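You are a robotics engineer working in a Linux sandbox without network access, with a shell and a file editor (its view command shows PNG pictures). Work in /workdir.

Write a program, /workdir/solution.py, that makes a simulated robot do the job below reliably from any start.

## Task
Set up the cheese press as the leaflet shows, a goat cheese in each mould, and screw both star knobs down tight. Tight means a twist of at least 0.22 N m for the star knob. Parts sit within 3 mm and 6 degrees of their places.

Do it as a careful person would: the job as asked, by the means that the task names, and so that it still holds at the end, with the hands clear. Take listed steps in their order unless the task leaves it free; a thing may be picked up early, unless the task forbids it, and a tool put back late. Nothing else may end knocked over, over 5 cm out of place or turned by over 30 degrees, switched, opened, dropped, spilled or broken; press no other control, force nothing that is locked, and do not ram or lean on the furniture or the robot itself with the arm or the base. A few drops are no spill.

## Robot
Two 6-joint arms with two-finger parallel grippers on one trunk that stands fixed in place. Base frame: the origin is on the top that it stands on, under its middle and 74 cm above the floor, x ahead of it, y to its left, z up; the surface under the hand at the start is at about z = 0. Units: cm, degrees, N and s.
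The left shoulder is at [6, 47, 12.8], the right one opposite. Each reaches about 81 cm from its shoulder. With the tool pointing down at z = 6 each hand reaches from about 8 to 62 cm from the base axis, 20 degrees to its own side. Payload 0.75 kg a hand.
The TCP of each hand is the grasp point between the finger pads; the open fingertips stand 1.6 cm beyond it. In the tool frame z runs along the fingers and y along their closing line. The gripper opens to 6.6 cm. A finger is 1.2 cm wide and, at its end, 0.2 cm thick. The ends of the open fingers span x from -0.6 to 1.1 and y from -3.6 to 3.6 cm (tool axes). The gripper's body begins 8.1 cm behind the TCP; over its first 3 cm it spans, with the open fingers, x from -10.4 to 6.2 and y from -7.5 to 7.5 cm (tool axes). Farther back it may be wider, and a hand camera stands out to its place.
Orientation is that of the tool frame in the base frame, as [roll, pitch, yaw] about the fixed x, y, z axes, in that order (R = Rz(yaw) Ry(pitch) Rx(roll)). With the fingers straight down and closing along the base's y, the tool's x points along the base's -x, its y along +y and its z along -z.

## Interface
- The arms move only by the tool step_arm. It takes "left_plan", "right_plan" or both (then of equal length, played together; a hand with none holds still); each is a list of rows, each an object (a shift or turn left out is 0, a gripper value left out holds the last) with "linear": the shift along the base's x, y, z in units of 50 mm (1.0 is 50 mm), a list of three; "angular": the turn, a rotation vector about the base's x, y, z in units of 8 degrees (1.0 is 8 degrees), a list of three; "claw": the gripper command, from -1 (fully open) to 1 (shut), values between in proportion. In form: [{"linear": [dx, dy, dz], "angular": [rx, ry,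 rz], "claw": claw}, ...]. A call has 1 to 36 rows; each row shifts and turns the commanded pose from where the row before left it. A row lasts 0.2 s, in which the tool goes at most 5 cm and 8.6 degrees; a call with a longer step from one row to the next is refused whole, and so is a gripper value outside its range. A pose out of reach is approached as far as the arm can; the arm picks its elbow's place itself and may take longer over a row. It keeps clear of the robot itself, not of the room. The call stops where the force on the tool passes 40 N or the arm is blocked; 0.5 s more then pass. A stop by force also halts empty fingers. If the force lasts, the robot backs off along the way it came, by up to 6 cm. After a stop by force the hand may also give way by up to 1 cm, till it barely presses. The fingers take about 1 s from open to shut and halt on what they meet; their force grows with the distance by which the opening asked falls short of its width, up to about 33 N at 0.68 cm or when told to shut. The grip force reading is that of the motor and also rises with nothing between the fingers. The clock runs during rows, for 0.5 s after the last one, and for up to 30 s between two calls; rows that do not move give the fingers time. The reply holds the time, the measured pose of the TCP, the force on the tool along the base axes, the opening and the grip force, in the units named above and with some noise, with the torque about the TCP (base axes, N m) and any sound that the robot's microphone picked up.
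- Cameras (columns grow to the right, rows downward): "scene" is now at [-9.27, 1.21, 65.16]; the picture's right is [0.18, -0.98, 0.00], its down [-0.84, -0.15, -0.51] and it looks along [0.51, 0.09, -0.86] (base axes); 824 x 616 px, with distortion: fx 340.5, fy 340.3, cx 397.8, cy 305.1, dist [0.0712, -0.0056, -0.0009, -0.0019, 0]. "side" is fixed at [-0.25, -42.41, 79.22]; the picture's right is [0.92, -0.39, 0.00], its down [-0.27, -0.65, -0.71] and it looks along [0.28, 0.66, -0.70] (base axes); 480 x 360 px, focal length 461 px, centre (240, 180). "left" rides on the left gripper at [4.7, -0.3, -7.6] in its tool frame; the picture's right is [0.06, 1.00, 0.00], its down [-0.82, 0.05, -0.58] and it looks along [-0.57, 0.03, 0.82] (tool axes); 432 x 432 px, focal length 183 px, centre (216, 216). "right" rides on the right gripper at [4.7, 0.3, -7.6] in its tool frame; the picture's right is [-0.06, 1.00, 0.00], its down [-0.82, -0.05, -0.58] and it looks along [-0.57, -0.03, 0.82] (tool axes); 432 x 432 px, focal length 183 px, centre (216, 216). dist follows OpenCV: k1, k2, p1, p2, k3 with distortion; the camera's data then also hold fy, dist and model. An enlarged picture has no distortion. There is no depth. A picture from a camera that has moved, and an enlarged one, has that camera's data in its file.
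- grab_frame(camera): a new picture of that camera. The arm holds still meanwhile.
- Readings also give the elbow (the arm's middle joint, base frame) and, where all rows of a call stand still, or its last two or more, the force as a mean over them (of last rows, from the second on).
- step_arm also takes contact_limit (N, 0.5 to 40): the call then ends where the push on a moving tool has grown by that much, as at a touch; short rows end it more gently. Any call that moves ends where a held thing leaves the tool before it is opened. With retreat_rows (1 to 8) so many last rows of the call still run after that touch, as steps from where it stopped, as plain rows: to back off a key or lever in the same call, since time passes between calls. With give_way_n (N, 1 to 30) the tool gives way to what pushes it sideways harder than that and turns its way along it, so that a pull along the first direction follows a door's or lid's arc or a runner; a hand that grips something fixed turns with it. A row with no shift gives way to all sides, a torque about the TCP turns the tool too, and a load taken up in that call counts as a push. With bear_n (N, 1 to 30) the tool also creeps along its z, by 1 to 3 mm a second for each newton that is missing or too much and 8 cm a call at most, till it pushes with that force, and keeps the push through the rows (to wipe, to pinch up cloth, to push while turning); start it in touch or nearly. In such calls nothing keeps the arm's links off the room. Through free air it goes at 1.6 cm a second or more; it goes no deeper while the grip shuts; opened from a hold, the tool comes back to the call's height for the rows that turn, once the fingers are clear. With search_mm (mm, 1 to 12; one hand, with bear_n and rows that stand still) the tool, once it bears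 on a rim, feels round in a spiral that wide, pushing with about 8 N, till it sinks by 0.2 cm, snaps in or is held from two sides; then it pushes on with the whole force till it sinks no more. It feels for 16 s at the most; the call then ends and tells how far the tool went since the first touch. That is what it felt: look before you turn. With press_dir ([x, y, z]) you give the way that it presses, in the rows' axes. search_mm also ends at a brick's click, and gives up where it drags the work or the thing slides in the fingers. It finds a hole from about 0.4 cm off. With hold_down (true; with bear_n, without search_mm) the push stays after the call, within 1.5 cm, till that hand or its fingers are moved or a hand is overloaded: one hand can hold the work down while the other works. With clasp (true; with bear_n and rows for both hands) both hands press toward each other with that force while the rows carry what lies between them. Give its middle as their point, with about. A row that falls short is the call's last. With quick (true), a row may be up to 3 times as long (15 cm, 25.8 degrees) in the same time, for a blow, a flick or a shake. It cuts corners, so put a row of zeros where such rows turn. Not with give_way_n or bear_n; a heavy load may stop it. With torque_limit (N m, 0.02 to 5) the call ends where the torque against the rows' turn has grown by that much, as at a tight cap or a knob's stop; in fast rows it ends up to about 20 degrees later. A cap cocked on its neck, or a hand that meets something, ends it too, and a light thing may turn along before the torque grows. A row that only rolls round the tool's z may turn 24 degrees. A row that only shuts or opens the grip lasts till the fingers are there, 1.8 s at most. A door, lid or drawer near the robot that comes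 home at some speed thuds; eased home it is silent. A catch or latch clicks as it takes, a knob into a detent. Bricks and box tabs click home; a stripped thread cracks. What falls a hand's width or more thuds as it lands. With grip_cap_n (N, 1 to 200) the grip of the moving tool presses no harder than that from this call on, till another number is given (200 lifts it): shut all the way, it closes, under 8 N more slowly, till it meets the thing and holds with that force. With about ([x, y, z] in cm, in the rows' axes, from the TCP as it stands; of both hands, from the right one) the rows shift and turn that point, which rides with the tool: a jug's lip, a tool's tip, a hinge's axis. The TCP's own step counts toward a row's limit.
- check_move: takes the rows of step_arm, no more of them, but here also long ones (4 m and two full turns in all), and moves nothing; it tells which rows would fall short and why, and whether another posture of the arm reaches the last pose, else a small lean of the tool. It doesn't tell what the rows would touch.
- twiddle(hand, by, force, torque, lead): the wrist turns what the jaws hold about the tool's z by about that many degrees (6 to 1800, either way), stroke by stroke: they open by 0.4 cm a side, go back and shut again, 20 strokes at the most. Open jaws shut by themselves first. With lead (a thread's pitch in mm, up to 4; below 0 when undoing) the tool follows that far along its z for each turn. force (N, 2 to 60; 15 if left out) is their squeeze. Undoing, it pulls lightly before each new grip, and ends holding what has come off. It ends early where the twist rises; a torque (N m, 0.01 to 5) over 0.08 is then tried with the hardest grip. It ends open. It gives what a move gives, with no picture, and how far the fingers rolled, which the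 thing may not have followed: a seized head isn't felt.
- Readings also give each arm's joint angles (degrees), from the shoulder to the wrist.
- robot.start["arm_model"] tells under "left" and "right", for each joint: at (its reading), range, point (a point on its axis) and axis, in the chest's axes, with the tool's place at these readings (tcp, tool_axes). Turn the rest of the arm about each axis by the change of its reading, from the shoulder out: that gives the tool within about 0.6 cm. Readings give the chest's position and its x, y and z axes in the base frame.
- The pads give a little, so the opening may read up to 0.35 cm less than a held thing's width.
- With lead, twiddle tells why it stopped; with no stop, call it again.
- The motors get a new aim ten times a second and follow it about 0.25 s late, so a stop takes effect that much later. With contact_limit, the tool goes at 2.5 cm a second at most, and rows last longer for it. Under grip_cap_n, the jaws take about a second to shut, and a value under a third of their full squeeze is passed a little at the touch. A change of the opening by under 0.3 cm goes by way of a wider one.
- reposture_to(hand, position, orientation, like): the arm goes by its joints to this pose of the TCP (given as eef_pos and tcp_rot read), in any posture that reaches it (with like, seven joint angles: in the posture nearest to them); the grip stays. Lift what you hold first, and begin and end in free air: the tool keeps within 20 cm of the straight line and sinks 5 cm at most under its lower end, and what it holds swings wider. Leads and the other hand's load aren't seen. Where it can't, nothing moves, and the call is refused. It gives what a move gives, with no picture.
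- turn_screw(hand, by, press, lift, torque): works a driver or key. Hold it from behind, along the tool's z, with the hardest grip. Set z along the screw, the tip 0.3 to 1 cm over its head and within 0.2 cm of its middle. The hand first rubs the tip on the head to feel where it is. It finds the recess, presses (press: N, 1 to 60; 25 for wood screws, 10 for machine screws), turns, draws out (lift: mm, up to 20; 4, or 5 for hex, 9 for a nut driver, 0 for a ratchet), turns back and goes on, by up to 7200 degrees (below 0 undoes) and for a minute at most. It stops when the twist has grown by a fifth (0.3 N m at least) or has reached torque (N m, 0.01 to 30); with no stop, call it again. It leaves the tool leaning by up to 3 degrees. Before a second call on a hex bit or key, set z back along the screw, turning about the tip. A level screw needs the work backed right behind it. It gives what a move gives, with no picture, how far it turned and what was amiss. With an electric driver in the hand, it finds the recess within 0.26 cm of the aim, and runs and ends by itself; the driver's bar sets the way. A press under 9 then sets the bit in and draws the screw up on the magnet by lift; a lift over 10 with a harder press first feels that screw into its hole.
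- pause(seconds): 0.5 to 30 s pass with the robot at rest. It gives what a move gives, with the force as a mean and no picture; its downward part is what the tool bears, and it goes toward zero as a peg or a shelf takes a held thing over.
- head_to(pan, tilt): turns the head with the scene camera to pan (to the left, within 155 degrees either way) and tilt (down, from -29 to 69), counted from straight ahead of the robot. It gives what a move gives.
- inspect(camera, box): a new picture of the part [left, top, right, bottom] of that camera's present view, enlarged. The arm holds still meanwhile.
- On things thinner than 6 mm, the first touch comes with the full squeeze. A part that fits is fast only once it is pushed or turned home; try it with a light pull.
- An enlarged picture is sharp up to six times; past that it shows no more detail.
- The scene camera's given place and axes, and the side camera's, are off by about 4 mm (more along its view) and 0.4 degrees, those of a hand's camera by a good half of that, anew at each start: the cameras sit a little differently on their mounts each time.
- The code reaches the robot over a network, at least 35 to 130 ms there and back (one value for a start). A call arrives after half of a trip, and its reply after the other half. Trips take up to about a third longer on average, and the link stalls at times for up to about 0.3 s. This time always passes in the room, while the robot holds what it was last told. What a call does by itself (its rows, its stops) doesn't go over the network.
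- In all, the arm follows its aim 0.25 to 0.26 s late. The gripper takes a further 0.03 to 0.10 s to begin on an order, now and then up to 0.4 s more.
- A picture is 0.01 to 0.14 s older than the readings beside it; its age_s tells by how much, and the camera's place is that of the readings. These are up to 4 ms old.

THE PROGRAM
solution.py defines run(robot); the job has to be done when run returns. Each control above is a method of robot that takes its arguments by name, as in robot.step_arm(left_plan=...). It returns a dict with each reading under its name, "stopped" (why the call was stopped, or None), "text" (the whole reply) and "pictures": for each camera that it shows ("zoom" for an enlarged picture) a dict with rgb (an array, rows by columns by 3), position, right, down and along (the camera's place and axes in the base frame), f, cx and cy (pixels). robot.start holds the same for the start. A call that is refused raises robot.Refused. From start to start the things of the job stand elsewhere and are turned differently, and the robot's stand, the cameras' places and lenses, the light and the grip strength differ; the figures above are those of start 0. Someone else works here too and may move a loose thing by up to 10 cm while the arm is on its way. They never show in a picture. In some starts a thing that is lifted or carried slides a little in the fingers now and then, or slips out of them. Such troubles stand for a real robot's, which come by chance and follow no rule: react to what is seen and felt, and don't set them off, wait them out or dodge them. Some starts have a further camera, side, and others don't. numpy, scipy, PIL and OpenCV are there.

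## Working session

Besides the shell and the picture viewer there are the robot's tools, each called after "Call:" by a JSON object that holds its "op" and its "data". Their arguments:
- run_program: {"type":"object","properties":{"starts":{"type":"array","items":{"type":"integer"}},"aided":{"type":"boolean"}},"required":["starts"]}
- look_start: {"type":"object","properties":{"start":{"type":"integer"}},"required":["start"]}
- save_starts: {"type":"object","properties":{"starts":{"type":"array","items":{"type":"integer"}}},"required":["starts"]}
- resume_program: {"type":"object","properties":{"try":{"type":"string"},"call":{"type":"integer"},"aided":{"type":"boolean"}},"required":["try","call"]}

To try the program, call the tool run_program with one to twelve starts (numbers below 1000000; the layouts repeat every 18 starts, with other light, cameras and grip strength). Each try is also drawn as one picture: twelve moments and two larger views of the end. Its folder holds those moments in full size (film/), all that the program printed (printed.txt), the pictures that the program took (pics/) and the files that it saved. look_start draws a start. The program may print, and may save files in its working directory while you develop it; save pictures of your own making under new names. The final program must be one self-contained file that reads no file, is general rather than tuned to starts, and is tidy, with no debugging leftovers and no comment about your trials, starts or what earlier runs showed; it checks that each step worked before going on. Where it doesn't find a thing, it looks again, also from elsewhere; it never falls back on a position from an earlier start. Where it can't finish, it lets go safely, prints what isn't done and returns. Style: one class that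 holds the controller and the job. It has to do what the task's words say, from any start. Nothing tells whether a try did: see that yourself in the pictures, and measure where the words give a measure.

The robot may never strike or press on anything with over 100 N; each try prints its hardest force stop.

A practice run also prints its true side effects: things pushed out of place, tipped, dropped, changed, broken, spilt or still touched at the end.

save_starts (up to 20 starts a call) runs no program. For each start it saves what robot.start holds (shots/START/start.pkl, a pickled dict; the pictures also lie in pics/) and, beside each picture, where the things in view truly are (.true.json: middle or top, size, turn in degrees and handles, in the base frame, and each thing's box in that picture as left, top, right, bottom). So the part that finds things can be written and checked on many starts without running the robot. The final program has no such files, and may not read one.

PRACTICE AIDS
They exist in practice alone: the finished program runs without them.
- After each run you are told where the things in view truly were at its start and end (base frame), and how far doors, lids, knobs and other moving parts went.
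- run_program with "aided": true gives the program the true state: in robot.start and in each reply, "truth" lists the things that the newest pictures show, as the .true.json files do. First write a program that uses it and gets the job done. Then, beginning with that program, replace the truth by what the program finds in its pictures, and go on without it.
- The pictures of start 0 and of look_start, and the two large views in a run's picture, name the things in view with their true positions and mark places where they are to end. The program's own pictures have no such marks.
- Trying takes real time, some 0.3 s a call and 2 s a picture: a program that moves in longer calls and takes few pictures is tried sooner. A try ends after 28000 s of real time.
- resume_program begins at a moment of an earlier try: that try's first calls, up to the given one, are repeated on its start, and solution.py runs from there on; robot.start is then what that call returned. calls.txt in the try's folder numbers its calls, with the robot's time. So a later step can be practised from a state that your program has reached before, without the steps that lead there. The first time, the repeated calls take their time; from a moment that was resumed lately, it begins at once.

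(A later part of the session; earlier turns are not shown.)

```bash
cd /workdir; grep -v " steer \| lower " runs/027_start133/log.txt | cut -c1-260 | grep -v "in hand" | head -80; for s in 134 136 142; do echo == $s; grep "BLOCKED\|sunk\|MISHAP" runs/027_start$s/log.txt | cut -c1-120; done
```

```text
   6   10 leaflet [50.58 13.26] 0.93
   8   10    press [-0.01 -0.01  0.    0.    0.    0.01] [ 0.01  0.   -0.11  0.   -0.01  0.  ] 0.98 0.88
  10   10    press [-0.    0.01  0.    0.    0.   -0.03] [ 0.01 -0.03 -0.    0.04  0.01 -0.01] 0.99 0.87
  10   10 survey {} bas(18.0,4.9):0.87 pla(33.1,1.9):0.99 bar(46.8,4.8):0.96 boa(32.1,36.3):0.80 mou(14.6,27.1):0.94 mou(39.6,26.6):0.85 mou(28.9,26.5):0.83 che(32.1,36.3):0.97 che(40.1,36.7):0.98 che(24.1,35.9):0.97 fol(20.3,47.3):0.94 fol(36.2,47.0):0.89 fol
  11   17 ======== checkpoint collar
  13   17    press [ 0.   -0.    0.    0.    0.    0.02] [-0.01  0.   -0.   -0.01 -0.01  0.  ] 0.98 0.86
  13   17 plan collar loose right cost 0.2 [ 39.07 -15.34] yaw 45 [ 0.  0. -1.] 
  16   23 mount right [ 0.01  0.15 -0.59  0.    0.    0.  ] 0.96
  17   23    look right [-0.46  0.4  -0.06  1.57  0.    4.99] [0.91] col:0.93 col:1.00 boa:0.99 bar:1.00 pla:0.91 bas:0.91
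  20   27    look right [-0.11 -0.04  0.02 -0.28  0.18  0.06] [0.6] [-0.03 -0.05  0.    0.    0.    0.  ] *col:0.78 kno:0.01 mou:0.23 bar:0.92 pla:0.81
  23   29    look right [ 0.04  0.01 -0.07  0.17 -0.   -0.2 ] [0.46] [0.02 0.01 0.   0.   0.   0.  ] *col:0.87 col:0.06 kno:0.10 mou:0.30 bar:0.57 pla:0.39
  32   38   gripped collar 2.57 17.8
     <36 step_arm: stops so far: 1, the hardest at 49 N | stopped in row 23 (right hand): the force on the tool passed its limit at 49 N (the readings are from after the stop); the commanded pose is now the measured one>
  36   44 MISHAP the right arm was stopped: stopped in row 23 (right hand): the force on the tool passed its limit at 49 N (the readings are from after the stop); the commanded pose is now the measured one
Trouble: the right arm was stopped: stopped in row 23 (right hand): the force on the tool passed its limit at 49 N (the readings are from after the stop); the commanded pose is now the measured one.
  38   49 lay aside collar [ 19.  -18.5] ['0.0', '0.0', '0.0', '0.0', '0.0', '0.0', '0.0', '0.0', '0.0', '0.0']
  40   53    look right [-0.14  0.33  0.16 -0.2   0.21  0.03] [0.7] col:1.00 mou:0.67 mou:0.73 boa:0.05 bar:0.86 pla:0.90 bas:0.03
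  44   55    look right [-0.07 -0.03  0.08 -0.    0.09  0.07] [0.65] col:0.94 bar:0.33 pla:0.86 bas:0.03
  55   63   sunk collar (0, 0, 0) z 0.1 left 0.03
  59   66    look right [ 0.03 -0.06  0.07  0.   -0.02  0.08] [0.81] [ 0.04 -0.09  0.16  0.17 -0.54 -0.  ] *col:0.83 col:1.00 bar:0.72 pla:0.90 bas:0.43
  59   66   examine collar False free 0.83 dz 0.16 tilt 0.6 seated 0.83 [0.11 0.1 ]
  62   71    press [-0.    0.    0.    0.    0.   -0.02] [ 0.01 -0.01 -0.    0.02  0.01 -0.  ] 0.99 0.88
  62   71 survey {} bas(18.0,4.9):0.88 pla(33.1,1.9):0.99 bar(46.8,4.8):0.97 boa(32.1,36.3):0.82 mou(14.6,27.1):0.94 mou(39.6,26.6):0.84 mou(28.9,26.5):0.83 che(32.1,36.3):0.97 che(40.1,36.7):1.00 che(24.1,35.9):0.98 fol(20.4,47.3):0.94 fol(36.2,47.0):0.90 fol
  63   74 ======== checkpoint collar
  65   74    press [ 0.   -0.    0.    0.    0.    0.01] [-0.    0.    0.   -0.01 -0.    0.  ] 0.98 0.89
  65   74 plan collar loose right cost 0.2 [ 19.21 -18.42] yaw 60 [ 0.  0. -1.] 
  68   80    look right [-0.01 -0.01 -0.07 -0.03 -0.11  0.05] [0.74] [-0.17 -0.12  0.    0.    0.    0.  ] *col:0.73 col:0.86 mou:0.83 mou:0.30 boa:0.00 bar:0.96 pla:0.88 bas:0.27
  71   81    look right [ 0.11  0.11 -0.11  0.16  0.06 -0.05] [0.69] [0.09 0.07 0.   0.   0.   0.  ] *col:0.89 col:0.84 bar:0.40 pla:0.83 bas:0.14
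  79   90   gripped collar 2.52 18.8
  84   96    look right [ 0.26  0.03 -0.06  0.15 -0.01  0.06] [0.78] mou:0.58 boa:1.00 bar:0.97 pla:0.92 bas:0.81
  87   97    look right [ 0.06 -0.02  0.03  0.08  0.1   0.14] [0.77] mou:0.62 boa:1.00 bar:1.00 pla:0.90 bas:0.86
 100  107   sunk collar (0, 0, 0) z 5.2 left -0.09
 106  110   sunk collar (0, 0, 0) z 2.8 left 0.10
 113  114   sunk collar (0, 0, 0) z 0.4 left -0.20
 116  116   sunk collar (0, 0, 0) z 0.2 left -0.27
 120  119    look right [ 0.05 -0.01  0.07 -0.09  0.02  0.01] [0.8] [-0.22 -0.26 -0.38  1.02 -0.39  0.01] *col:0.27 mou:0.66 mou:0.69 boa:0.97 bar:0.94 pla:0.93 bas:0.88
 120  119   examine collar True free 0.27 dz 0.00 tilt 0.0 seated 0.28 [-0.28 -0.27]
 120  119 MISHAP the collar is not where it was expected
Trouble: the collar is not where it was expected.
 125  129    press [-0.  0.  0.  0.  0. -0.] [ 0.   -0.01 -0.    0.01  0.01 -0.  ] 0.99 0.89
 130  129    stray collar 0.62 [14.93 -8.19  3.31] [ 0.03 -0.11  0.99]
 130  129 survey {} bas(18.0,4.9):0.89 pla(33.1,1.9):0.99 bar(46.8,4.8):0.96 boa(32.1,36.3):0.82 mou(14.6,27.1):0.93 mou(39.6,26.6):0.84 mou(28.9,26.5):0.83 che(32.1,36.3):0.97 che(40.1,36.7):1.00 che(24.1,35.9):0.97 fol(20.3,47.3):0.96 fol(36.2,47.0):0.86 fol
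 131  138 ======== checkpoint collar
 134  144 mount left [-0.12 -0.06 -0.04  0.    0.    0.  ] 0.9
 135  144    look left [-0.32 -0.26 -0.15 -0.91 -1.38  2.44] [0.86] kno:0.98 kno:1.00 fol:0.89 che:0.94 che:0.99 che:0.94 mou:0.74 mou:0.78 mou:1.00 boa:1.00 bar:0.99 pla:0.77 bas:0.85
 138  151    look left [ 0.06  0.11 -0.75  0.81  0.19 -0.15] [0.88] pla:1.00 bas:0.87
 138  151    stray collar 0.63 [15.04 -8.2   3.29] [-0.03 -0.1   0.99]
 142  160    look left [-0.07 -0.11 -0.15 -0.15 -0.63  0.02] [0.86] [-0.11 -0.04  0.08 -3.57  2.45  0.14] *col:0.89 pla:0.98 bas:0.89
 143  161 ======== checkpoint collar
 145  161    press [0.   0.   0.   0.   0.   0.05] [-0.01  0.   -0.   -0.    0.   -0.  ] 1.0 0.97
 145  161 MISHAP no collar can be brought to its place
Trouble: no collar can be brought to its place.
 150  173    press [-0.01  0.    0.    0.    0.   -0.07] [ 0.   -0.01 -0.    0.01  0.   -0.  ] 0.99 0.88
 150  173 survey {} bas(18.0,4.9):0.88 pla(33.0,1.9):0.99 bar(46.8,4.8):0.96 boa(32.1,36.3):0.73 mou(14.6,27.1):0.93 mou(39.6,26.6):0.83 mou(28.9,26.5):0.84 che(32.1,36.3):0.97 che(40.1,36.7):0.98 che(24.1,35.9):0.98 fol(20.4,47.3):0.96 fol(36.2,47.0):0.87 fol
 151  175 ======== checkpoint collar
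 154  182    look right [-0.   -0.01  0.05 -0.13 -0.09  0.06] [0.81] kno:0.78 mou:0.82 mou:0.70 boa:0.99 pla:0.93 bas:0.90
 154  182    stray collar 0.76 [14.91 -8.4   3.49] [-0.15  0.19  0.97]
 158  189    look right [ 0.06  0.08  0.01 -0.07 -0.18 -0.17] [0.75] [-0.11 -0.    0.19  3.39  2.01  0.18] *col:0.65 kno:0.74 mou:0.72 bar:0.69 pla:0.92 bas:0.81
 159  190 ======== checkpoint collar
 161  190    press [ 0.01 -0.    0.    0.    0.    0.04] [-0.    0.    0.   -0.01 -0.01  0.01] 0.98 0.92
 161  190 way out collar right cost 34.2 [14.81 -8.43  4.09] [-3.  -5.2  0. ] [ 0.33  0.58 -0.74]
 164  200    look right [ 0.1  -0.02 -0.02 -0.15 -0.32 -0.01] [0.84] [ 0.02  0.03 -0.19  5.01  2.42 -0.31] *col:0.70 col:0.80 bar:0.91 pla:0.92 bas:0.97
 171  210   slid [-3.14 -5.38 -2.99] [1.0, 6.8, -2.9]
 175  219    press [-0.01  0.    0.    0.    0.   -0.03] [ 0.   -0.01 -0.    0.01  0.    0.  ] 0.99 0.88
 180  219    stray collar 0.62 [14.96 -8.16  3.44] [-0.07  0.41  0.91]
 180  219 survey {} bas(18.0,4.9):0.88 pla(33.0,1.9):0.99 bar(46.8,4.8):0.96 boa(32.1,36.3):0.83 mou(14.6,27.1):0.95 mou(39.6,26.6):0.84 mou(28.9,26.6):0.84 che(32.1,36.3):0.97 che(40.1,36.7):1.00 che(24.1,35.9):0.98 fol(20.3,47.3):0.96 fol(36.2,47.0):0.88 fol
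 181  226 ======== checkpoint collar
 184  234    look left [-0.04  0.06  0.1  -0.22  0.03 -0.1 ] [0.78] bas:0.84
 184  234    stray collar 0.75 [15.   -8.18  3.31] [-0.11  0.2   0.97]
 189  251    look right [-0.04 -0.05  0.05  0.14  0.3   0.07] [0.84] [-0.02  0.04  0.   12.81  1.2  -0.68] *col:0.79 mou:0.69 boa:0.99 pla:1.00 bas:0.91
 190  253 ======== checkpoint collar
 192  253    press [ 0.   -0.    0.    0.    0.    0.03] [-0.    0.   -0.   -0.01 -0.01 -0.  ] 0.97 0.92
 192  253 MISHAP no collar can be brought to its place
Trouble: no collar can be brought to its place.
 197  270    press [-0.    0.    0.    0.    0.   -0.03] [ 0.   -0.   -0.    0.01  0.    0.  ] 0.99 0.88
 197  270 survey {} bas(18.0,4.9):0.88 pla(33.0,1.9):0.99 bar(46.8,4.8):0.97 boa(32.1,36.3):0.82 mou(14.6,27.1):0.95 mou(39.6,26.6):0.84 mou(28.9,26.6):0.84 che(32.1,36.3):0.97 che(40.1,36.7):1.00 che(24.1,35.9):0.98 fol(20.3,47.3):0.96 fol(36.2,47.0):0.87 fol
 198  273 ======== checkpoint collar
 201  281    look right [ 0.09  0.08  0.11  0.08  0.03 -0.08] [0.81] bar:0.79 pla:0.88 bas:0.81
 201  281    stray collar 0.66 [15.04 -8.17  3.37] [-0.12 -0.41  0.9 ]
 206  299    look left [-0.05 -0.03 -0.1   0.08  0.13 -0.03] [0.81] [ -0.13  -0.2   -0.11 -22.54   6.57  -2.28] *col:0.95 bas:0.92
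== 134
  55   60   sunk bar (0, 0, 0) z 6.8 left 0.23
  63   66   sunk bar (0, 0, 0) z 4.4 left 0.26
  67   68   BLOCKED bar (0, 0, 0) z 2.0 left 2.69
  78   76   BLOCKED bar (0, 0, 0) z 3.9 left 0.84
  89   85   BLOCKED bar (0, 0.12, 0) z 3.9 left 0.82
 117  107   sunk bar (0, -0.12, 0) z 6.8 left -0.07
 123  111   sunk bar (0, -0.12, 0) z 4.4 left -0.12
 129  114   sunk bar (0, -0.12, 0) z 2.0 left -0.04
 134  118   sunk bar (0, -0.12, 0) z 0.1 left -0.08
== 136
  48   56   BLOCKED bar (0, 0, 0) z 6.8 left 0.92
  65   68   sunk bar (0, 0, 0) z 6.8 left 0.05
  74   74   BLOCKED bar (0, 0, 0) z 4.4 left 0.34
  85   81   BLOCKED bar (0, 0.12, 0) z 3.9 left 0.94
 106   96   sunk bar (0, -0.12, 0) z 6.8 left 0.03
 112  100   sunk bar (0, -0.12, 0) z 4.4 left 0.06
 118  104   sunk bar (0, -0.12, 0) z 2.0 left -0.15
 123  106   sunk bar (0, -0.12, 0) z 0.1 left -0.12
== 142
  54   58   sunk bar (0, 0, 0) z 6.8 left 0.00
  60   62   sunk bar (0, 0, 0) z 4.4 left -0.15
  66   65   sunk bar (0, 0, 0) z 2.0 left -0.06
  72   68   sunk bar (0, 0, 0) z 0.1 left 0.11
```

```bash
cd /workdir; grep -v " steer \| lower " runs/027_start132/log.txt | cut -c1-160 | grep  "DROP\|MISHAP\|clear\|slid\|way out\|plan\|examine"; echo;  grep -v " steer \| lower " runs/027_start131/log.txt | cut -c1-160 | tail -32| grep -v "in hand"
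```

```text
  13   18 plan spring loose left cost 3.8 [40.74 14.78] yaw -45 [ 0.  0. -1.] [26.5  1. ]
  36   51 DROP spring [41.11  7.2   6.39]
  38   56 MISHAP the spring has slipped out of the fingers
  61   95 MISHAP no spring can be brought to its place
  77  123 clear collar [40.99  1.91] [26.5  2.5]
 114  154   examine collar False free 0.86 dz 0.03 tilt 2.1 seated 0.81 [-0.  0.]
 125  172 clear plate [32.98  1.73] [  8.5 -18.5]
 160  212   examine plate False free 0.94 dz -0.12 tilt 0.2 seated 0.94 [-0.   -0.07]
 172  235 MISHAP the spring can be neither gripped nor slid free
Trouble: the spring can be neither gripped nor slid free.
 193  272 plan spring stray right cost 11.3 [38.27  8.53] yaw -95 [-0.77  0.   -0.64] [ 32.5 -11. ]
 233  335   examine spring False free 0.88 dz 0.55 tilt 0.9 seated 0.80 [ 0.01 -0.01]
 236  337 plan spring loose right cost 1.2 [ 32.58 -10.92] yaw 60 [ 0.  0. -1.] 
 282  374   examine spring True free 0.24 dz 0.00 tilt 0.0 seated 0.00 [0. 0.]
 282  374 MISHAP the spring is not where it was expected

 262  342    press [-0. -0.  0.  0.  0. -0.] [-0. -0. -0.  0. -0.  0.] 0.98 0.91
 262  342 plan knob loose right cost 0.0 [  8.46 -11.06] yaw 59 [ 0.  0. -1.] 
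 265  347    look right [ 0.06 -0.18  0.12  0.01 -0.01  0.16] [0.59] [ 0.1  -0.11  0.    0.    0.    1.28] *kno:0.95 kno:0.17 mou:0.64 mou:0.57 mou:0.49 boa:0.9
 268  349    look right [-0.02 -0.01 -0.07 -0.17 -0.34  0.04] [0.61] [0.03 0.03 0.   0.   0.   0.49] *kno:0.82 kno:0.31 mou:0.84 mou:0.81 mou:0.66 boa:0.78 bar:
 278  358   gripped knob 3.55 32.7
 283  365    look right [0.03 0.02 0.03 0.22 0.   0.13] [0.77] kno:0.33 col:0.92 pla:0.77 bas:0.77
 286  367    look right [ 0.17  0.08 -0.2  -0.08  0.42  0.05] [0.86] col:1.00 bas:0.92
 296  376   probe right 0.45 90 [-0.04  0.44  0.06] rim 0.20
 307  385   probe right 0 0 [-0.03 -0.05 -0.21] rim 0.06
 308  390     roll right by 296 to 164.2 [ 0.02  0.   -0.15] [-0.    0.01 -1.  ] [-1.1, -0.2, -0.3] [0.03, -0.86, 0.06] 3.55
 310  390   turned True depth 0.34
 312  395     roll right by -297 to -131.1 [ 0.08 -0.13 -0.29] [-0.01 -0.01 -1.  ] [1.3, 1.6, 1.5] [-0.19, 0.06, 0.03] 5.25
 314  395    look right [-0.03  0.02  0.15 -0.05 -0.04  0.34] [0.84] [-0.03  0.03  0.    0.    0.    0.  ] *kno:0.97 col:0.94 pla:0.80 bas:0.78
 318  399   gripped knob 3.55 32.6
 319  403     roll right by 300 to 163.8 [-0.11 -0.   -0.11] [-0.02 -0.01 -1.  ] [0.0, 0.3, 8.2] [-0.07, 0.43, 0.03] 3.55
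 321  408     roll right by -296 to -130.9 [ 0.31  0.12 -0.4 ] [-0.01 -0.04 -1.  ] [2.1, 6.6, 2.8] [-0.14, 0.14, -0.02] 5.15
 323  408    look right [ 0.06  0.   -0.01  0.05 -0.11 -0.03] [0.83] [-0.05 -0.03  0.    0.    0.   -0.38] *kno:0.97 col:0.97 pla:1.00 bas:0.63
 325  411 ======== checkpoint knob
 327  411    press [ 0.03 -0.04  0.    0.    0.   -0.68] [-0.  0.  0. -0.  0. -0.] 0.96 0.89
 327  411 plan knob loose left cost 0.3 [27.06 16.46] yaw -17 [ 0.  0. -1.] 
 332  428    look left [-0.09 -0.17  0.03 -0.07 -0.04  0.  ] [0.74] [ 0.02  0.28  0.    0.    0.   -1.9 ] *kno:0.51 col:0.84 spr:0.92 spr:0.81 mou:0.80 bar:0.87
 335  430    look left [ 0.03 -0.03  0.02  0.11  0.14 -0.  ] [0.66] [-0.04  0.02  0.    0.    0.    0.44] *kno:0.43 col:0.97 spr:0.88 spr:0.76 mou:0.72 bar:0.56
 335  430 MISHAP the knob is not where it was
Trouble: the knob is not where it was.
 340  440    press [-0.03  0.02  0.    0.    0.   -0.11] [-0.   -0.    0.01  0.    0.01  0.  ] 0.94 0.86
 340  440 survey {} bas(19.4,1.5):0.86 pla(33.2,-1.2):0.98 bar(45.7,-1.9):0.98 boa(27.9,36.0):0.60 mou(16.5,25.4):0.91 mou(27.8,27.0):0.87 mou(35.2,22.6):0.83 c
 341  443 ======== checkpoint knob
END 341 442.9
```

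```bash
cd /workdir; cat t47.py | head -40; sed -n '/gripped bar/,$p' runs/027_start134/log.txt | cut -c1-170 | head -120
```

```text
import glob,re,numpy as np
for kind in ('bar','plate'):
  print(kind)
  for d in sorted(glob.glob('runs/02[46]_start*')):
    L=open(d+'/log.txt').read().split('\n'); on=False; out=[]
    for l in L:
        if 'gripped '+kind in l: on=True; out.append('|')
        if not on: continue
        if 'examine' in l or 'MISHAP' in l: on=False
        m=re.search(r'(in hand|head) \[([^]]*)\]',l)
        if m:
            v=list(map(float,m[2].split())); out.append('%.2f'%v[0] if m[1]!='head' else 'H%.2f'%v[1])
        m=re.search(r'BLOCKED \w+ .* z ([\d.]+) left ([\d.]+)',l)
        if m: out.append('<B%.1f>'%(float(m[1])+float(m[2])))
    print(d[5:],' '.join(out)[:200])
  30   41   gripped bar 3.39 23.7
  33   42     in hand [-0.05 -0.04 -0.11 -0.14  0.31 -0.02] 0.98 115
  35   46     in hand [ 0.01 -0.    0.02  0.03 -0.11 -0.03] 0.88 85
  35   46    look right [-0.3  -0.19  0.01 -0.08 -0.04 -0.01] [0.74] kno:0.95 mou:0.62 mou:0.81 pla:0.97 bas:0.93
  36   48     steer 1 miss 0.17
  37   48     in hand [-0.    0.   -0.    0.05  0.01 -0.05] 0.88 85
  37   48    look right [-0.04 -0.03 -0.16 -0.17 -0.01  0.05] [0.75] kno:0.88 mou:0.73 mou:0.86 pla:0.99 bas:0.86
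  39   48    press [ 0.04  0.03  0.    0.    0.   -0.22] [ 0.01 -0.    0.    0.01  0.    0.  ] 0.98 0.7
  39   48    head [ 0.15  0.07 -0.2   0.29  0.07 -0.05] 0.69 96
  40   50     steer 1 miss 0.12
  42   50    press [ 0.06 -0.01  0.    0.    0.    0.13] [-0.01 -0.01 -0.01  0.   -0.   -0.  ] 0.97 0.94
  42   50    head [ 0.02  0.01  0.11  0.09  0.03 -0.18] 0.67 94
  48   56     steer 6 miss 0.08
  49   57       lower 0.97 [-0.03 -0.08  0.03 -0.1  -0.15 -0.15] [1.1, 1.3, 2.5]
  50   58       lower 0.73 [-0.01 -0.02  0.   -0.1  -0.16 -0.06] [0.6, 1.2, 3.8]
  51   58       lower 0.48 [-0.02  0.01 -0.04  0.07  0.18  0.44] [0.3, 0.6, 3.4]
  52   59       lower 0.24 [ 0.01 -0.02  0.09 -0.02  0.15  0.34] [0.0, 1.8, 0.6]
  53   60       lower 0.00 [-0.    0.01 -0.06  0.1   0.1   0.21] [2.2, 7.4, 2.2]
  55   60     in hand [ 0.03 -0.01 -0.02  0.59  1.19  0.1 ] 0.89 159
  55   60   sunk bar (0, 0, 0) z 6.8 left 0.23
  56   61       lower 1.76 [ 0.01  0.01 -0.21 -0.36 -0.13 -0.29] [3.4, 13.5, 1.6]
  57   62       lower 1.17 [-0.01  0.02  0.08  0.01 -0.   -0.29] [3.7, 13.4, 0.3]
  58   63       lower 0.59 [ 0.04 -0.1  -0.2   0.26  0.16 -0.27] [0.7, 1.0, 3.3]
  59   64       lower 0.00 [ 0.04 -0.08  0.22  0.19  0.04 -0.21] [-1.8, -10.3, 5.1]
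  60   65       lower 0.00 [ 0.03 -0.04  0.22  0.25  0.16 -0.17] [-3.1, -12.3, 6.8]
  63   66     in hand [ 0.   -0.01 -0.01  0.34  0.27 -0.06] 0.76 159
  63   66   sunk bar (0, 0, 0) z 4.4 left 0.26
  64   67       lower 2.12 [-0.    0.08  0.49  0.74 -0.01 -0.09] [0.3, 3.8, 11.9]
  67   68     in hand [-0.01 -0.   -0.01  0.2   0.63  0.  ] 0.69 159
  67   68   BLOCKED bar (0, 0, 0) z 2.0 left 2.69
  71   72     steer 4 miss 0.05
  72   73       lower 0.95 [-0.02  0.04 -0.07  0.    0.15 -0.17] [-1.2, -0.9, 3.5]
  73   74       lower 0.71 [-0.01  0.07  0.06  0.22  0.13 -0.22] [1.0, 3.7, 6.2]
  74   75       lower 0.48 [-0.02  0.09  0.3   0.5  -0.05 -0.24] [-0.8, -0.5, 10.8]
  75   76       lower 0.48 [-0.02  0.09  0.3   0.5  -0.05 -0.24] [-1.9, -3.7, 8.2]
  78   76     in hand [-0.   -0.   -0.01  0.03  0.27 -0.02] 0.81 161
  78   76   BLOCKED bar (0, 0, 0) z 3.9 left 0.84
  82   80     steer 4 miss 0.11
  83   81       lower 1.00 [-0.04  0.1  -0.06  0.11  0.16  0.1 ] [-5.0, -10.5, -4.6]
  84   82       lower 0.75 [-0.09  0.01  0.07  0.05  0.33  0.18] [2.5, 12.7, 1.1]
  85   83       lower 0.50 [-0.12 -0.01  0.25  0.25 -0.46  0.11] [1.0, 2.6, 10.3]
  86   84       lower 0.50 [-0.08  0.02  0.26  0.39 -0.03  0.27] [-6.1, -11.6, 2.1]
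  89   85     in hand [ 0.   -0.    0.    0.33  0.16  0.28] 0.7 162
  89   85   BLOCKED bar (0, 0.12, 0) z 3.9 left 0.82
  92   89     steer 2 miss 0.15
  93   89     in hand [ 0.01  0.    0.03 -0.04  0.19 -0.11] 0.87 84
  93   89    look right [-0.06 -0.02  0.02 -0.   -0.1   0.13] [0.76] kno:0.89 mou:0.61 mou:0.78 boa:0.95 pla:0.98
  95   89    press [-0.06 -0.02  0.    0.    0.    0.14] [ 0.    0.   -0.01  0.01 -0.   -0.01] 0.98 0.94
  95   89    head [ 0.07  0.04 -0.04  0.06  0.06  0.12] 0.65 87
  99   94     steer 4 miss 0.12
 101   94    press [ 0.09  0.01  0.    0.    0.   -0.05] [-0.01 -0.   -0.01  0.   -0.   -0.  ] 0.98 0.97
 101   94    head [ 0.07  0.    0.03  0.13  0.08 -0.03] 0.65 86
 109  102     steer 8 miss 0.21
 110  102       lower 0.96 [-0.13  0.07  0.16  0.28 -0.19 -0.05] [5.1, 12.8, 1.5]
 111  103       lower 0.96 [-0.17  0.07 -0.12 -0.16  0.13 -0.03] [-2.0, -7.1, -2.3]
 112  104       lower 0.72 [-0.13  0.12  0.11  0.12 -0.07  0.13] [3.3, 12.9, 1.5]
 113  105       lower 0.48 [ 0.03  0.02  0.08  0.18 -0.24  0.04] [4.0, 13.2, 2.4]
 114  106       lower 0.24 [ 0.09 -0.07 -0.2   0.18  0.04 -0.03] [0.7, 1.6, 3.4]
 115  107       lower 0.00 [ 0.15 -0.06 -0.16 -0.02  0.24  0.09] [-2.5, -6.5, -2.7]
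 117  107     in hand [-0.   -0.01 -0.01  0.26 -0.26 -0.23] 0.88 162
 117  107   sunk bar (0, -0.12, 0) z 6.8 left -0.07
 118  108       lower 1.68 [ 0.07 -0.1  -0.15 -0.08 -0.05  0.03] [1.2, 3.5, 3.6]
 119  109       lower 1.12 [ 0.06 -0.1  -0.22 -0.18 -0.09  0.03] [1.3, 1.9, 3.8]
 120  110       lower 0.56 [ 0.06 -0.1  -0.12 -0.02 -0.23 -0.06] [1.7, 3.1, 4.4]
 121  111       lower 0.00 [ 0.05 -0.1  -0.18  0.1   0.   -0.18] [3.1, 3.9, 4.8]
 123  111     in hand [-0.   -0.01 -0.01  0.01 -0.07 -0.19] 0.77 161
 123  111   sunk bar (0, -0.12, 0) z 4.4 left -0.12
 124  112       lower 1.68 [ 0.06 -0.09 -0.42 -0.17 -0.01 -0.14] [2.2, 3.1, 4.6]
 125  113       lower 1.12 [ 0.07 -0.08 -0.36 -0.3   0.04 -0.2 ] [2.6, 3.9, 5.0]
 126  114       lower 0.56 [ 0.04 -0.07 -0.4  -0.68  0.19 -0.18] [3.4, 3.1, 5.0]
 127  114       lower 0.00 [ 0.09 -0.09 -0.1  -0.46  0.16 -0.22] [4.9, 10.4, 0.8]
 129  114     in hand [ 0.   -0.   -0.    0.14 -0.15 -0.19] 0.75 162
 129  114   sunk bar (0, -0.12, 0) z 2.0 left -0.04
 130  116       lower 1.18 [ 0.06 -0.   -0.55 -0.33  0.16 -0.13] [1.1, 0.7, 3.1]
 131  117       lower 0.59 [ 0.05 -0.01 -0.19 -0.24  0.19 -0.13] [5.5, 8.5, -0.4]
 132  118       lower 0.00 [ 0.04 -0.06 -0.12  0.22  0.05 -0.07] [4.5, 3.1, 4.0]
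 134  118     in hand [ 0.01 -0.01  0.01  0.24  0.01 -0.2 ] 0.74 162
 134  118   sunk bar (0, -0.12, 0) z 0.1 left -0.08
END 134 117.5
```

View /workdir/runs/027_start130/film.png

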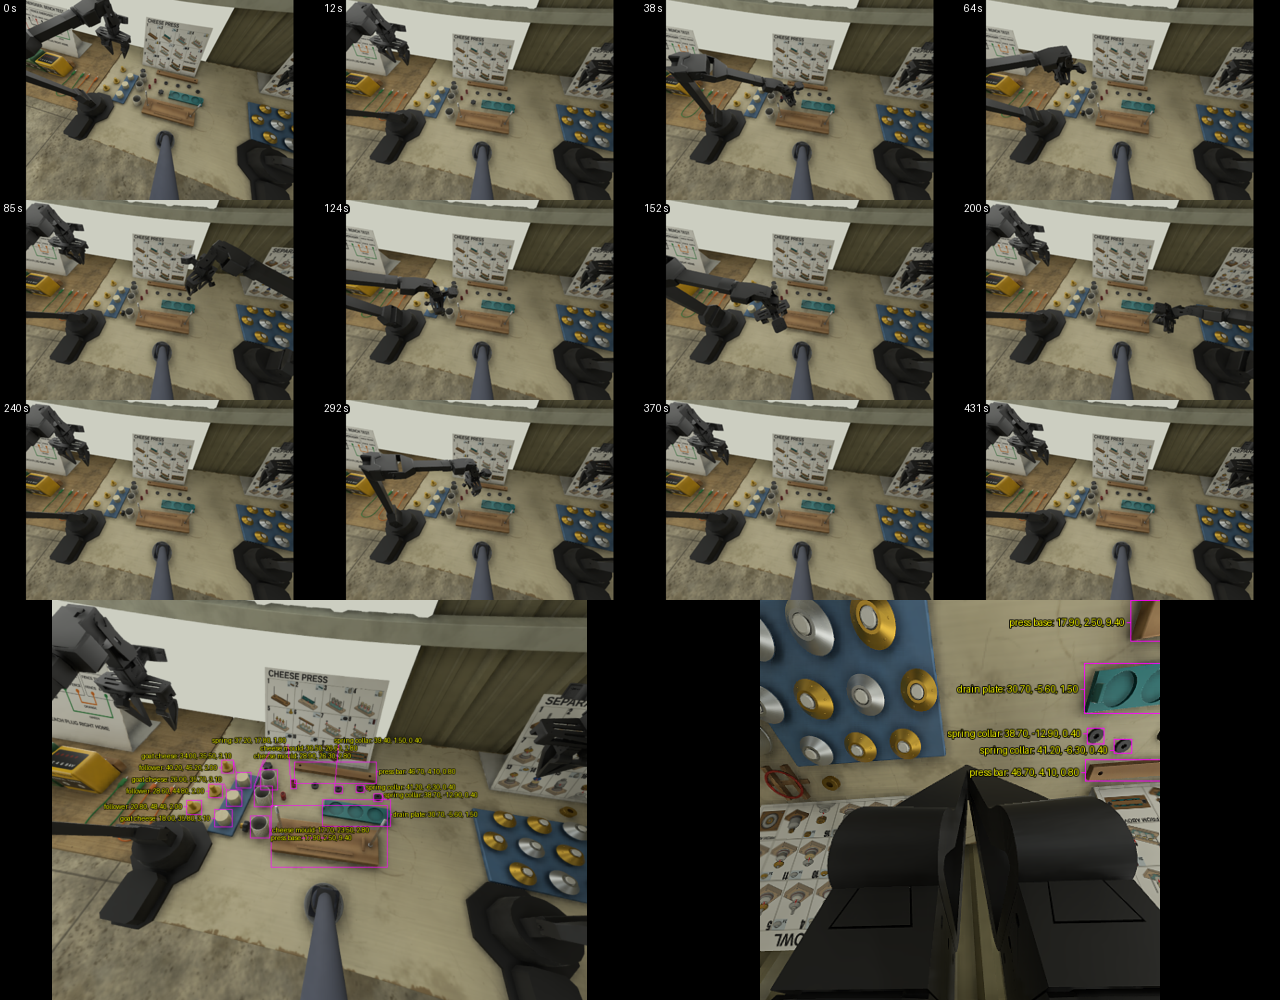

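```bash
cd /workdir; cat src/a2_find.py
```

```text
# ---------------------------------------------------------------- finding parts anywhere on the table

CELL = 0.25
TABLE = np.stack(np.meshgrid(np.arange(-8, 64, CELL), np.arange(-38, 62, CELL), [0], indexing='ij'), -1)[:, :, 0]
# Colours against the table's, in log units: brightness, red over green, yellow over blue.
HUE_AXES = np.float32([(1 / 6, 1 / 6, 1 / 6), (1, -1, 0), (0.5, 0.5, -1)])
HUES = {'table': (0, 0, 0), 'wood': (-0.12, 0.16, 0.24), 'teal': (-0.15, -0.5, -0.43), 'grey': (-0.33, -0.07, -0.15),
        'cream': (0.18, -0.05, 0.05), 'yellow': (-0.1, 0.11, 0.55), 'red': (-0.33, 0.54, 0.16),
        'blue': (-0.18, -0.29, -0.49)}
# For each kind, in the order of search: its colour, and the height at which that fills its footprint.
LOOKS = {'base': ('wood', BASE_TOP), 'plate': ('teal', 1), 'bar': ('wood', 1.2), 'board': ('blue', 1),
         'mould': ('grey', 5.6), 'cheese': ('cream', 3.8), 'follower': ('yellow', 0.75), 'spring': ('red', 1.8),
         'knob': ('grey', 1.9), 'collar': ('grey', 0.5)}
# The colours that a part may also show: a pale one with the light on its side, a knob on its hub.
ALSO = {'mould': ('cream', 'table'), 'cheese': ('table',), 'knob': ('yellow',)}
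# The tilts in which a lost part of each kind is looked for.
TILTS = {'mould': (0, 22, 45, 68, 90, 115, 180), 'cheese': (0, 22, 45, 68, 90), 'follower': (0, 25, 50, 85, 113, 150),
         'spring': (0, 35, 65, 90), 'collar': (0, 25, 55, 90), 'knob': (0, 25, 50, 90, 150, 180)}
# The tilts in which a toppled part comes to rest on a level surface.
RESTS = {'mould': (90, 180), 'cheese': (90,), 'follower': (113,), 'spring': (90,), 'knob': (180,)}


def beside(part, points):
    """For each solid of a part and each point, the level distance between them, and the solids' tops."""
    gaps, tops = [], []
    for s in SHAPES[part.kind]:
        if not s.solid:
            continue
        corners = put(part.T, rims(s))
        tops.append(corners[:, 2].max())
        if s.r and abs(part.T[2, 2]) > 0.999:
            gaps.append(np.linalg.norm(points[..., :2] - corners[:, :2].mean(0), axis=-1) - s.r)
            continue
        x, y = part.T[:2, 2 if s.r else 0]
        axes = np.array([(x, -y), (y, x)]) / np.hypot(x, y)
        Q, corners = points[..., :2] @ axes, corners[:, :2] @ axes
        gaps.append(np.linalg.norm(Q - np.clip(Q, corners.min(0), corners.max(0)), axis=-1))
    return np.array(gaps), np.array(tops)


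def part_points(kind):
    return np.vstack([rims(s)[::1 if s.half else 3] * (k, k, 1) for s in SHAPES[kind] if s.solid for k in (0.5, 1)])


def lowest(part):
    return put(part.T, part_points(part.kind))[:, 2].min()


def clashes(part, others):
    """Whether a part would lie inside the table or another part; a smaller one may lie in a mould."""
    def inside(a, b):
        s, place = SHAPES[b.kind][0], put(inv(b.T), middle_of(a))
        return s.z0 < place[2] < s.z1 and ((np.abs(place[:2]) < s.half).all() if s.half else norm(place[:2]) < s.r)
    solid = [p for p in others if p.kind != 'mould' or part.kind == 'mould']
    return lowest(part) < -1 or any(inside(part, p) or inside(p, part) for p in solid)


def overlaps(a, b):
    """Whether two parts would fill the same space."""
    for p, q in ((a, b), (b, a)):
        points = put(p.T, rims(SHAPES[p.kind][0]) * (0.8, 0.8, 1))
        gaps, tops = beside(q, points)
        if ((gaps < 0.01) & (tops[:, None] > points[:, 2].min() + 0.3)).any() and lowest(q) < points[:, 2].max() - 0.3:
            return True
    return False


def stand(part, others):
    """Sets a part on the board where it is over it, else on the table."""
    raised = any(o.kind == 'board' and beside(o, part.T[:3, 3])[0][0] < 0.01 for o in others)
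    part.T[2, 3] = raised * height('board')


def silhouette(view, clouds, grow=0):
    """The pixels that lie between the points of any of these clouds."""
    inside = np.zeros_like(view.free)
    for points in clouds:
        points = points[(points - view.T[:3, 3]) @ view.T[:3, 2] > 1]
        if len(points):
            hull = cv2.convexHull(np.clip(project(view, points), -9000, 9000).astype(np.int32))
            cv2.fillConvexPoly(inside, hull, 1)
            cv2.polylines(inside, [hull], True, 1, 1 + 2 * int(grow))
    return inside > 0


def clouds_of(parts):
    return [put(p.T, rims(s)) for p in parts for s in SHAPES[p.kind] if s.solid]


def cover(view, clouds):
    """Marks what lies between the points of each cloud as hidden."""
    view.free[silhouette(view, clouds, 1 + view.f / 160)] = 0


def mask_fixtures(view, fixtures):
    """Hides the robot's stands and the leaflet, but for its blank foot, against which parts may be seen."""
    cover(view, [cloud for cloud in clouds_of(fixtures) if cloud[:, 2].max() > 2.1])


def read_colours(view, known):
    """Notes how likely each pixel of a view is to show each colour; the bare table is the measure."""
    hues = cv2.resize(view.log, None, fx=0.5, fy=0.5, interpolation=cv2.INTER_AREA) @ HUE_AXES.T
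    pixels = project(view, TABLE[::3, ::3])
    shown = in_view(view, pixels, 0) & (sample(np.float32(silhouette(view, clouds_of(known), 3)), pixels) == 0)
    if shown.sum() > 100:
        hues -= np.median(sample(hues, pixels / 2)[shown], 0)
        seen = sample(hues, pixels / 2)[shown]
        bare = (np.abs(seen) < (0.2, 0.05, 0.06)).all(1)
        a, b, c = np.linalg.lstsq(np.c_[pixels[shown] / 2, np.ones(len(seen))][bare], seen[bare, 0], rcond=None)[0]
        v, u = np.indices(hues.shape[:2])
        hues[..., 0] -= a * u + b * v + c
    votes = {name: 1 / (((hues - np.float32(hue)) ** 2).sum(2) + 0.002) ** 2 for name, hue in HUES.items()}
    total = sum(votes.values())
    view.colours = {name: vote / total for name, vote in votes.items()}


def colour_map(view, *names):
    return cv2.resize(sum(view.colours[name] for name in names), view.free.shape[::-1])


def stencil(kind, yaw):
    """Weights that sum a map over the kind's footprint, less a band around it."""
    solid = SHAPES[kind][0]
    n = int(np.abs(solid.rim).max() * 1.1 / CELL) + 6
    grid = np.stack(np.meshgrid(*[np.arange(-n, n + 1) * CELL] * 2, indexing='ij'), -1) @ pose(turn=(0, 0, yaw))[:2, :2]
    outside = (np.abs(grid) - solid.half).max(2) if solid.half else np.linalg.norm(grid, axis=2) - solid.r
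    inner, band = outside < -0.1, (outside > 0.3) & (outside < 1.1)
    return np.float32(inner / inner.sum() - 0.7 * band / band.sum())


def candidates(views, maps, kind, foot):
    """The likeliest places for upright parts of this kind, with how well the views' maps fit there."""
    share, count = np.zeros((2,) + TABLE.shape[:2], np.float32)
    for view, likeness in zip(views, maps):
        pixels = project(view, TABLE + (0, 0, foot + LOOKS[kind][1]))
        shown = in_view(view, pixels, 0)
        share += shown * sample(likeness, pixels)
        count += shown
    share /= np.maximum(count, 1)
    yaws = np.arange(0, 180, 4) if SHAPES[kind][0].half else [0]
    sums = np.stack([cv2.filter2D(share, -1, stencil(kind, yaw), borderType=cv2.BORDER_CONSTANT) for yaw in yaws])
    best = sums.max(0)
    for _ in range(3 if len(yaws) > 1 else 14):
        cell = np.unravel_index(best.argmax(), best.shape)
        if best[cell] < 0.12:
            return
        yield new_part(kind, pose(TABLE[cell] + (0, 0, foot), (0, 0, yaws[sums[:, cell[0], cell[1]].argmax()]))), best[cell]
        best[np.linalg.norm(TABLE - TABLE[cell], axis=2) < 2.5] = 0


def find_parts(views, wanted, known, least=0.6):
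    """Up to the wanted number of each kind that stand on the table or the board, apart from the known parts."""
    found = []
    for view in views:
        read_colours(view, known)
    for kind in filter(wanted.get, LOOKS):
        around, tried = known + found, []
        maps = [colour_map(view, LOOKS[kind][0]) for view in views]
        feet = (height('board'), 0) if kind == 'cheese' else (0,)
        for part, colour in (pair for foot in feet for pair in candidates(views, maps, kind, foot)):
            sure = [p for merit, p in tried if merit > 0.78]
            if len(sure) >= wanted[kind]:
                break
            if any(overlaps(part, other) for other in around + sure):
                continue
            for _ in feet:
                stand(part, around)
                match = settle_on(views, part, around + [part], 0.9, 4)
            if match > 0.4 and not any(overlaps(part, other) for other in around + sure):
                fit(views, [(part, on_table(kind, 0.3))], around + [part], reaches=(4, 2.5))
                tried.append((0.6 * part.score + 0.25 * match + 0.15 * colour, part))
        for merit, part in sorted(tried, key=lambda pair: -pair[0]):
            room = sum(p.kind == kind for p in found) < wanted[kind] and not any(overlaps(part, p) for p in found)
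            if room and merit > least - 0.15 * (kind == 'board'):
                found.append(part)
    return found


def find_leaflet(views):
    """The sheet that leans behind the parts."""
    sheet = new_part('sheet', pose((53, 14, 0), (0, -62, 0)))
    sheet.T = search(views, [sheet], [], (8, 12, 0, 0, 0, 3), sheet.T[:3, 3], 6000, 5)[0] @ sheet.T
    fit(views, [(sheet, spread((0.5, 0.5, 0), (0, 2, 1)))], reaches=(7, 5, 3))
    return sheet


def find_mouth(views, mould, others):
    """Turns a mould end for end where the views say so: its open end shows the inner edge of a rim."""
    sight = views[0].T[:3, 3] - middle_of(mould)
    ends = [mould.T, overturned(mould)][::1 if sight @ mould.T[:3, 2] > 0 else -1]
    mouth = new_part('mouth', ends[0])
    fit(views, [(mouth, spread(0.03, 0))], [p for p in others if p is not mould], reaches=(2,))
    if mouth.shown > 25 and sight @ ends[0][:3, 2] > 2.8 + 0.2 * norm(sight):
        mould.T = ends[mouth.score < 0.38]


def at_rest(part, tilt, others, eye):
    """A copy of a part, turned to this tilt and moved along the line of sight onto the table, the board or the base."""
    middle, hinge = middle_of(part), np.cross((0, 0, 1), part.T[:3, 2])
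    turn = hinge / (norm(hinge) + 1e-9) * (tilt - tilt_of(part.T))
    rested = new_part(part.kind, moved(part.T, np.r_[0, 0, 0, turn], middle))
    floors = [SHAPES[p.kind][0].z1 for p in others if p.kind in ('base', 'board') and beside(p, middle)[0][0] < 0.01]
    rested.T = shifted(rested.T, (middle - eye) * (max(floors, default=0) - lowest(rested)) / (middle - eye)[2])
    return rested


def fit_freely(views, part, others, reach):
    """Moves and tilts a part that may lie in any way to where the views show it; a pose of rest goes first.

    It gives the covariance with which the pose may be fitted further.
    """
    turns = np.array((4, 4, 3)) if part.kind in LONG else 12 * (np.abs(part.T[:3, 2]) < 0.8)
    around, doubt = [p for p in others if p is not part], spread(0.2, 2)
    for ways in ((reach, reach, reach, 0, 0, 3 * (part.kind in LONG)), (0.3, 0.3, 0, *turns)):
        part.T = search(views, [part], others, ways, middle_of(part), 1500, 2)[0] @ part.T
    if part.kind == 'knob':
        spins = [new_part('knob', part.T @ pose(turn=(0, 0, a))) for a in range(0, 60, 10)]
        fit(views, [(spin, FIXED) for spin in spins], around, reaches=(2,))
        part.T = max(spins, key=lambda spin: spin.score).T
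    fit(views, [(part, spread(0.3, turns.max() / 3))], others, reaches=(5, 4, 3, 2))
    for tilt in RESTS.get(part.kind, ()):
        rested, level = at_rest(part, tilt, around, views[0].T[:3, 3]), spread((0.3, 0.3, 0.05), (0.3, 0.3, 4))
        sunk = middle_of(rested)[2] - middle_of(part)[2]
        if abs(tilt - tilt_of(part.T)) < 55 and abs(sunk) < 1.3:
            rested.T = search(views, [rested], around + [rested], (0.5, 0.5, 0, 0, 0, 25), middle_of(rested), 800, 2)[0] @ rested.T
            fit(views, [(rested, level)], around + [rested], reaches=(4, 3, 2))
            if rested.score > (0.65 if sunk > 0.1 else 0.85) * part.score:
                part.T, part.score, doubt = rested.T, rested.score, level
    if part.kind == 'mould':
        find_mouth(views, part, others)
    return doubt


def odd_colour(view, kind, known):
    """How likely each pixel is to show the kind's colour where no known part of that colour is."""
    colour = LOOKS[kind][0]
    return colour_map(view, colour) * ~silhouette(view, clouds_of(p for p in known if LOOKS[p.kind][0] == colour), 3)


def clues(view, kind, known):
    """The pixels around which the view has the kind's colour, or edges, that the known parts don't account for."""
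    edges = np.hypot(*(cv2.Sobel(view.log, -1, *way) / 8 for way in ((1, 0), (0, 1)))).max(2)
    alike = [p for p in known if LOOKS[p.kind][0] in (LOOKS[kind][0], *ALSO.get(kind, ()))]
    colour = odd_colour(view, kind, known)
    if kind in ALSO:
        colour += colour_map(view, *ALSO[kind]) * silhouette(view, clouds_of(known)) * ~silhouette(view, clouds_of(alike), 3)
    edges = 3 * np.clip(edges / 0.02 - 0.5, 0, 1) * ~silhouette(view, clouds_of(known), 4)
    size = SHAPES[kind][0].r * view.f / (1.15 * view.T[2, 3])
    shown, pixels = view.free * silhouette(view, [TABLE[::8, ::8].reshape(-1, 3)]), []
    for clue in (colour, colour + edges):
        clue = cv2.GaussianBlur(np.float32(clue * shown), (0, 0), 0.7 * size)
        for _ in range(3):
            for u, v in pixels:
                cv2.circle(clue, (int(u), int(v)), int(1.3 * size), 0, -1)
            if clue.max() > 0.15:
                pixels.append(np.array(np.unravel_index(clue.argmax(), clue.shape)[::-1]))
    return pixels


def feet_at(view, pixel, kind, known):
    """The heights of the surfaces on which a part that is seen at this pixel may lie."""
    levels = np.arange(0, 13, 0.4)
    places = np.array([on_level(view, pixel, z + height(kind) / 2) for z in levels])
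    under = [np.where(gaps < 1, tops[:, None], 0) for gaps, tops in (beside(p, places) for p in known)]
    under = np.vstack([0 * levels] + under)
    near = np.abs(under - levels) < 0.3
    feet = []
    for z in np.unique(under[near]):
        if not feet or z > feet[-1] + 1.5:
            feet.append(z)
    return feet


def guesses(view, kind, known):
    """Poses in which a lost part may lie, each with the reach of a search around it."""
    if kind in LONG:
        colour = odd_colour(view, kind, known)
        lies = [pose(turn=tilt) for tilt in itertools.product((-20, 0, 20), (-14, -7, 0, 7, 14), [0])]
        lies += [pose((0, 0.8 * side, 1.2), (90 * side, 0, 0)) for side in (-1, 1) if kind == 'bar']
        for foot in (0.5, 2.8, 5.6, 11):
            for (part, _), lie in itertools.product(candidates([view], [colour], kind, foot), lies):
                yield part.T @ lie, (1.5, 1.5, 0, 0, 0, 4)
        return
    for pixel in clues(view, kind, known):
        for foot, tilt in itertools.product(feet_at(view, pixel, kind, known), TILTS[kind]):
            for way in np.linspace(0, 360, int(15 * np.sin(np.radians(tilt))) + 1, endpoint=False):
                part = new_part(kind, pose(turn=(0, 0, way)) @ pose(turn=(0, tilt, 0)))
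                middle, reach = middle_of(part), (1.6, 1.6, 0, 0, 0, 30 * (kind == 'knob' and tilt % 180 == 0))
                yield shifted(part.T, on_level(view, pixel, foot + middle[2] - lowest(part)) - middle), reach


def without_edges(view, known):
    """A copy of the view in which the edges of the known parts are hidden."""
    view = Record(**vars(view))
    lines, view.free = [outline(view, part, known) for part in known], view.free.copy()
    for line in lines:
        for (u, v), depth in zip(line.uv, (line.P - view.T[:3, 3]) @ view.T[:3, 2]):
            cv2.circle(view.free, (round(u), round(v)), round(0.25 * view.f / depth), 0, -1)
    return view


def presence(view, colour, part, around, least):
    """How far a view can bear out a part: at least this share of its outline should show, and its face in its colour."""
    eye, middle = view.T[:3, 3], middle_of(part)
    shown = outline(view, part, around + [part]).weight.sum() / edges_of(part, eye)[:, 10].sum()
    points = middle + 0.85 * (put(part.T, part_points(part.kind)) - middle)
    points = points[in_view(view, project(view, points), 0)]
    for other in around:
        points = points[~hides(other, points, eye, 0)]
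    return min(shown / least, 1) * min(1.6 * sample(colour, project(view, points)[None]).mean(), 1) if len(points) else 0.0


def find_stray(views, kind, known, seats=(), hints=(), ghosts=()):
    """The best sighting of a part that may lie anywhere and in any way, also in these seats or as hinted, and its merit.

    Ghosts are the places of earlier sightings that were not borne out. A level pose goes before a tilted one as good.
    """
    sightings = [(None, 0)]
    for whole in views:
        read_colours(whole, known)
        view, tried = without_edges(whole, known), []
        colour, odd = colour_map(view, LOOKS[kind][0], *ALSO.get(kind, ())), odd_colour(view, kind, known)
        poses = [(T, (0.3, 0.3, 0, 0, 0, 0), least) for given, least in ((seats, 0.15), (hints, 0.6)) for T in given]
        for T, reach, least in poses + [(*guess, 0.6) for guess in guesses(whole, kind, known)]:
            part = new_part(kind, T, 'stray')
            around = [p for p in known if beside(p, T[:3, 3])[0].min() < 14]
            if kind in LONG or not clashes(part, around):
                motion, match = search([view], [part], around + [part], reach, middle_of(part), 250)
                part.T = motion @ T
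                least /= 1 + (kind in LONG)
                tried.append((match * presence(view, colour, part, around, least), part, around, least))
        for _, part, around, least in sorted(tried, key=lambda trial: -trial[0])[:16]:
            fit_freely([view], part, around + [part], 0.4)
            clouds, size = clouds_of([part]), view.f / norm(middle_of(part) - view.T[:3, 3])
            band = silhouette(view, clouds, 0.7 * size) & ~silhouette(view, clouds, 0.15 * size) & (view.free > 0)
            merit = part.score * presence(view, colour, part, around, least) - odd[band].sum() / max(band.sum(), 1)
            merit -= 0.1 * sum(norm(ghost - middle_of(part)) < 2.5 for ghost in ghosts)
            if not clashes(part, around):
                sightings.append((part, merit))
    return max(sightings, key=lambda pair: pair[1] * (1.15 if pair[0] and abs(pair[0].T[2, 2]) > 0.97 else 1))
```

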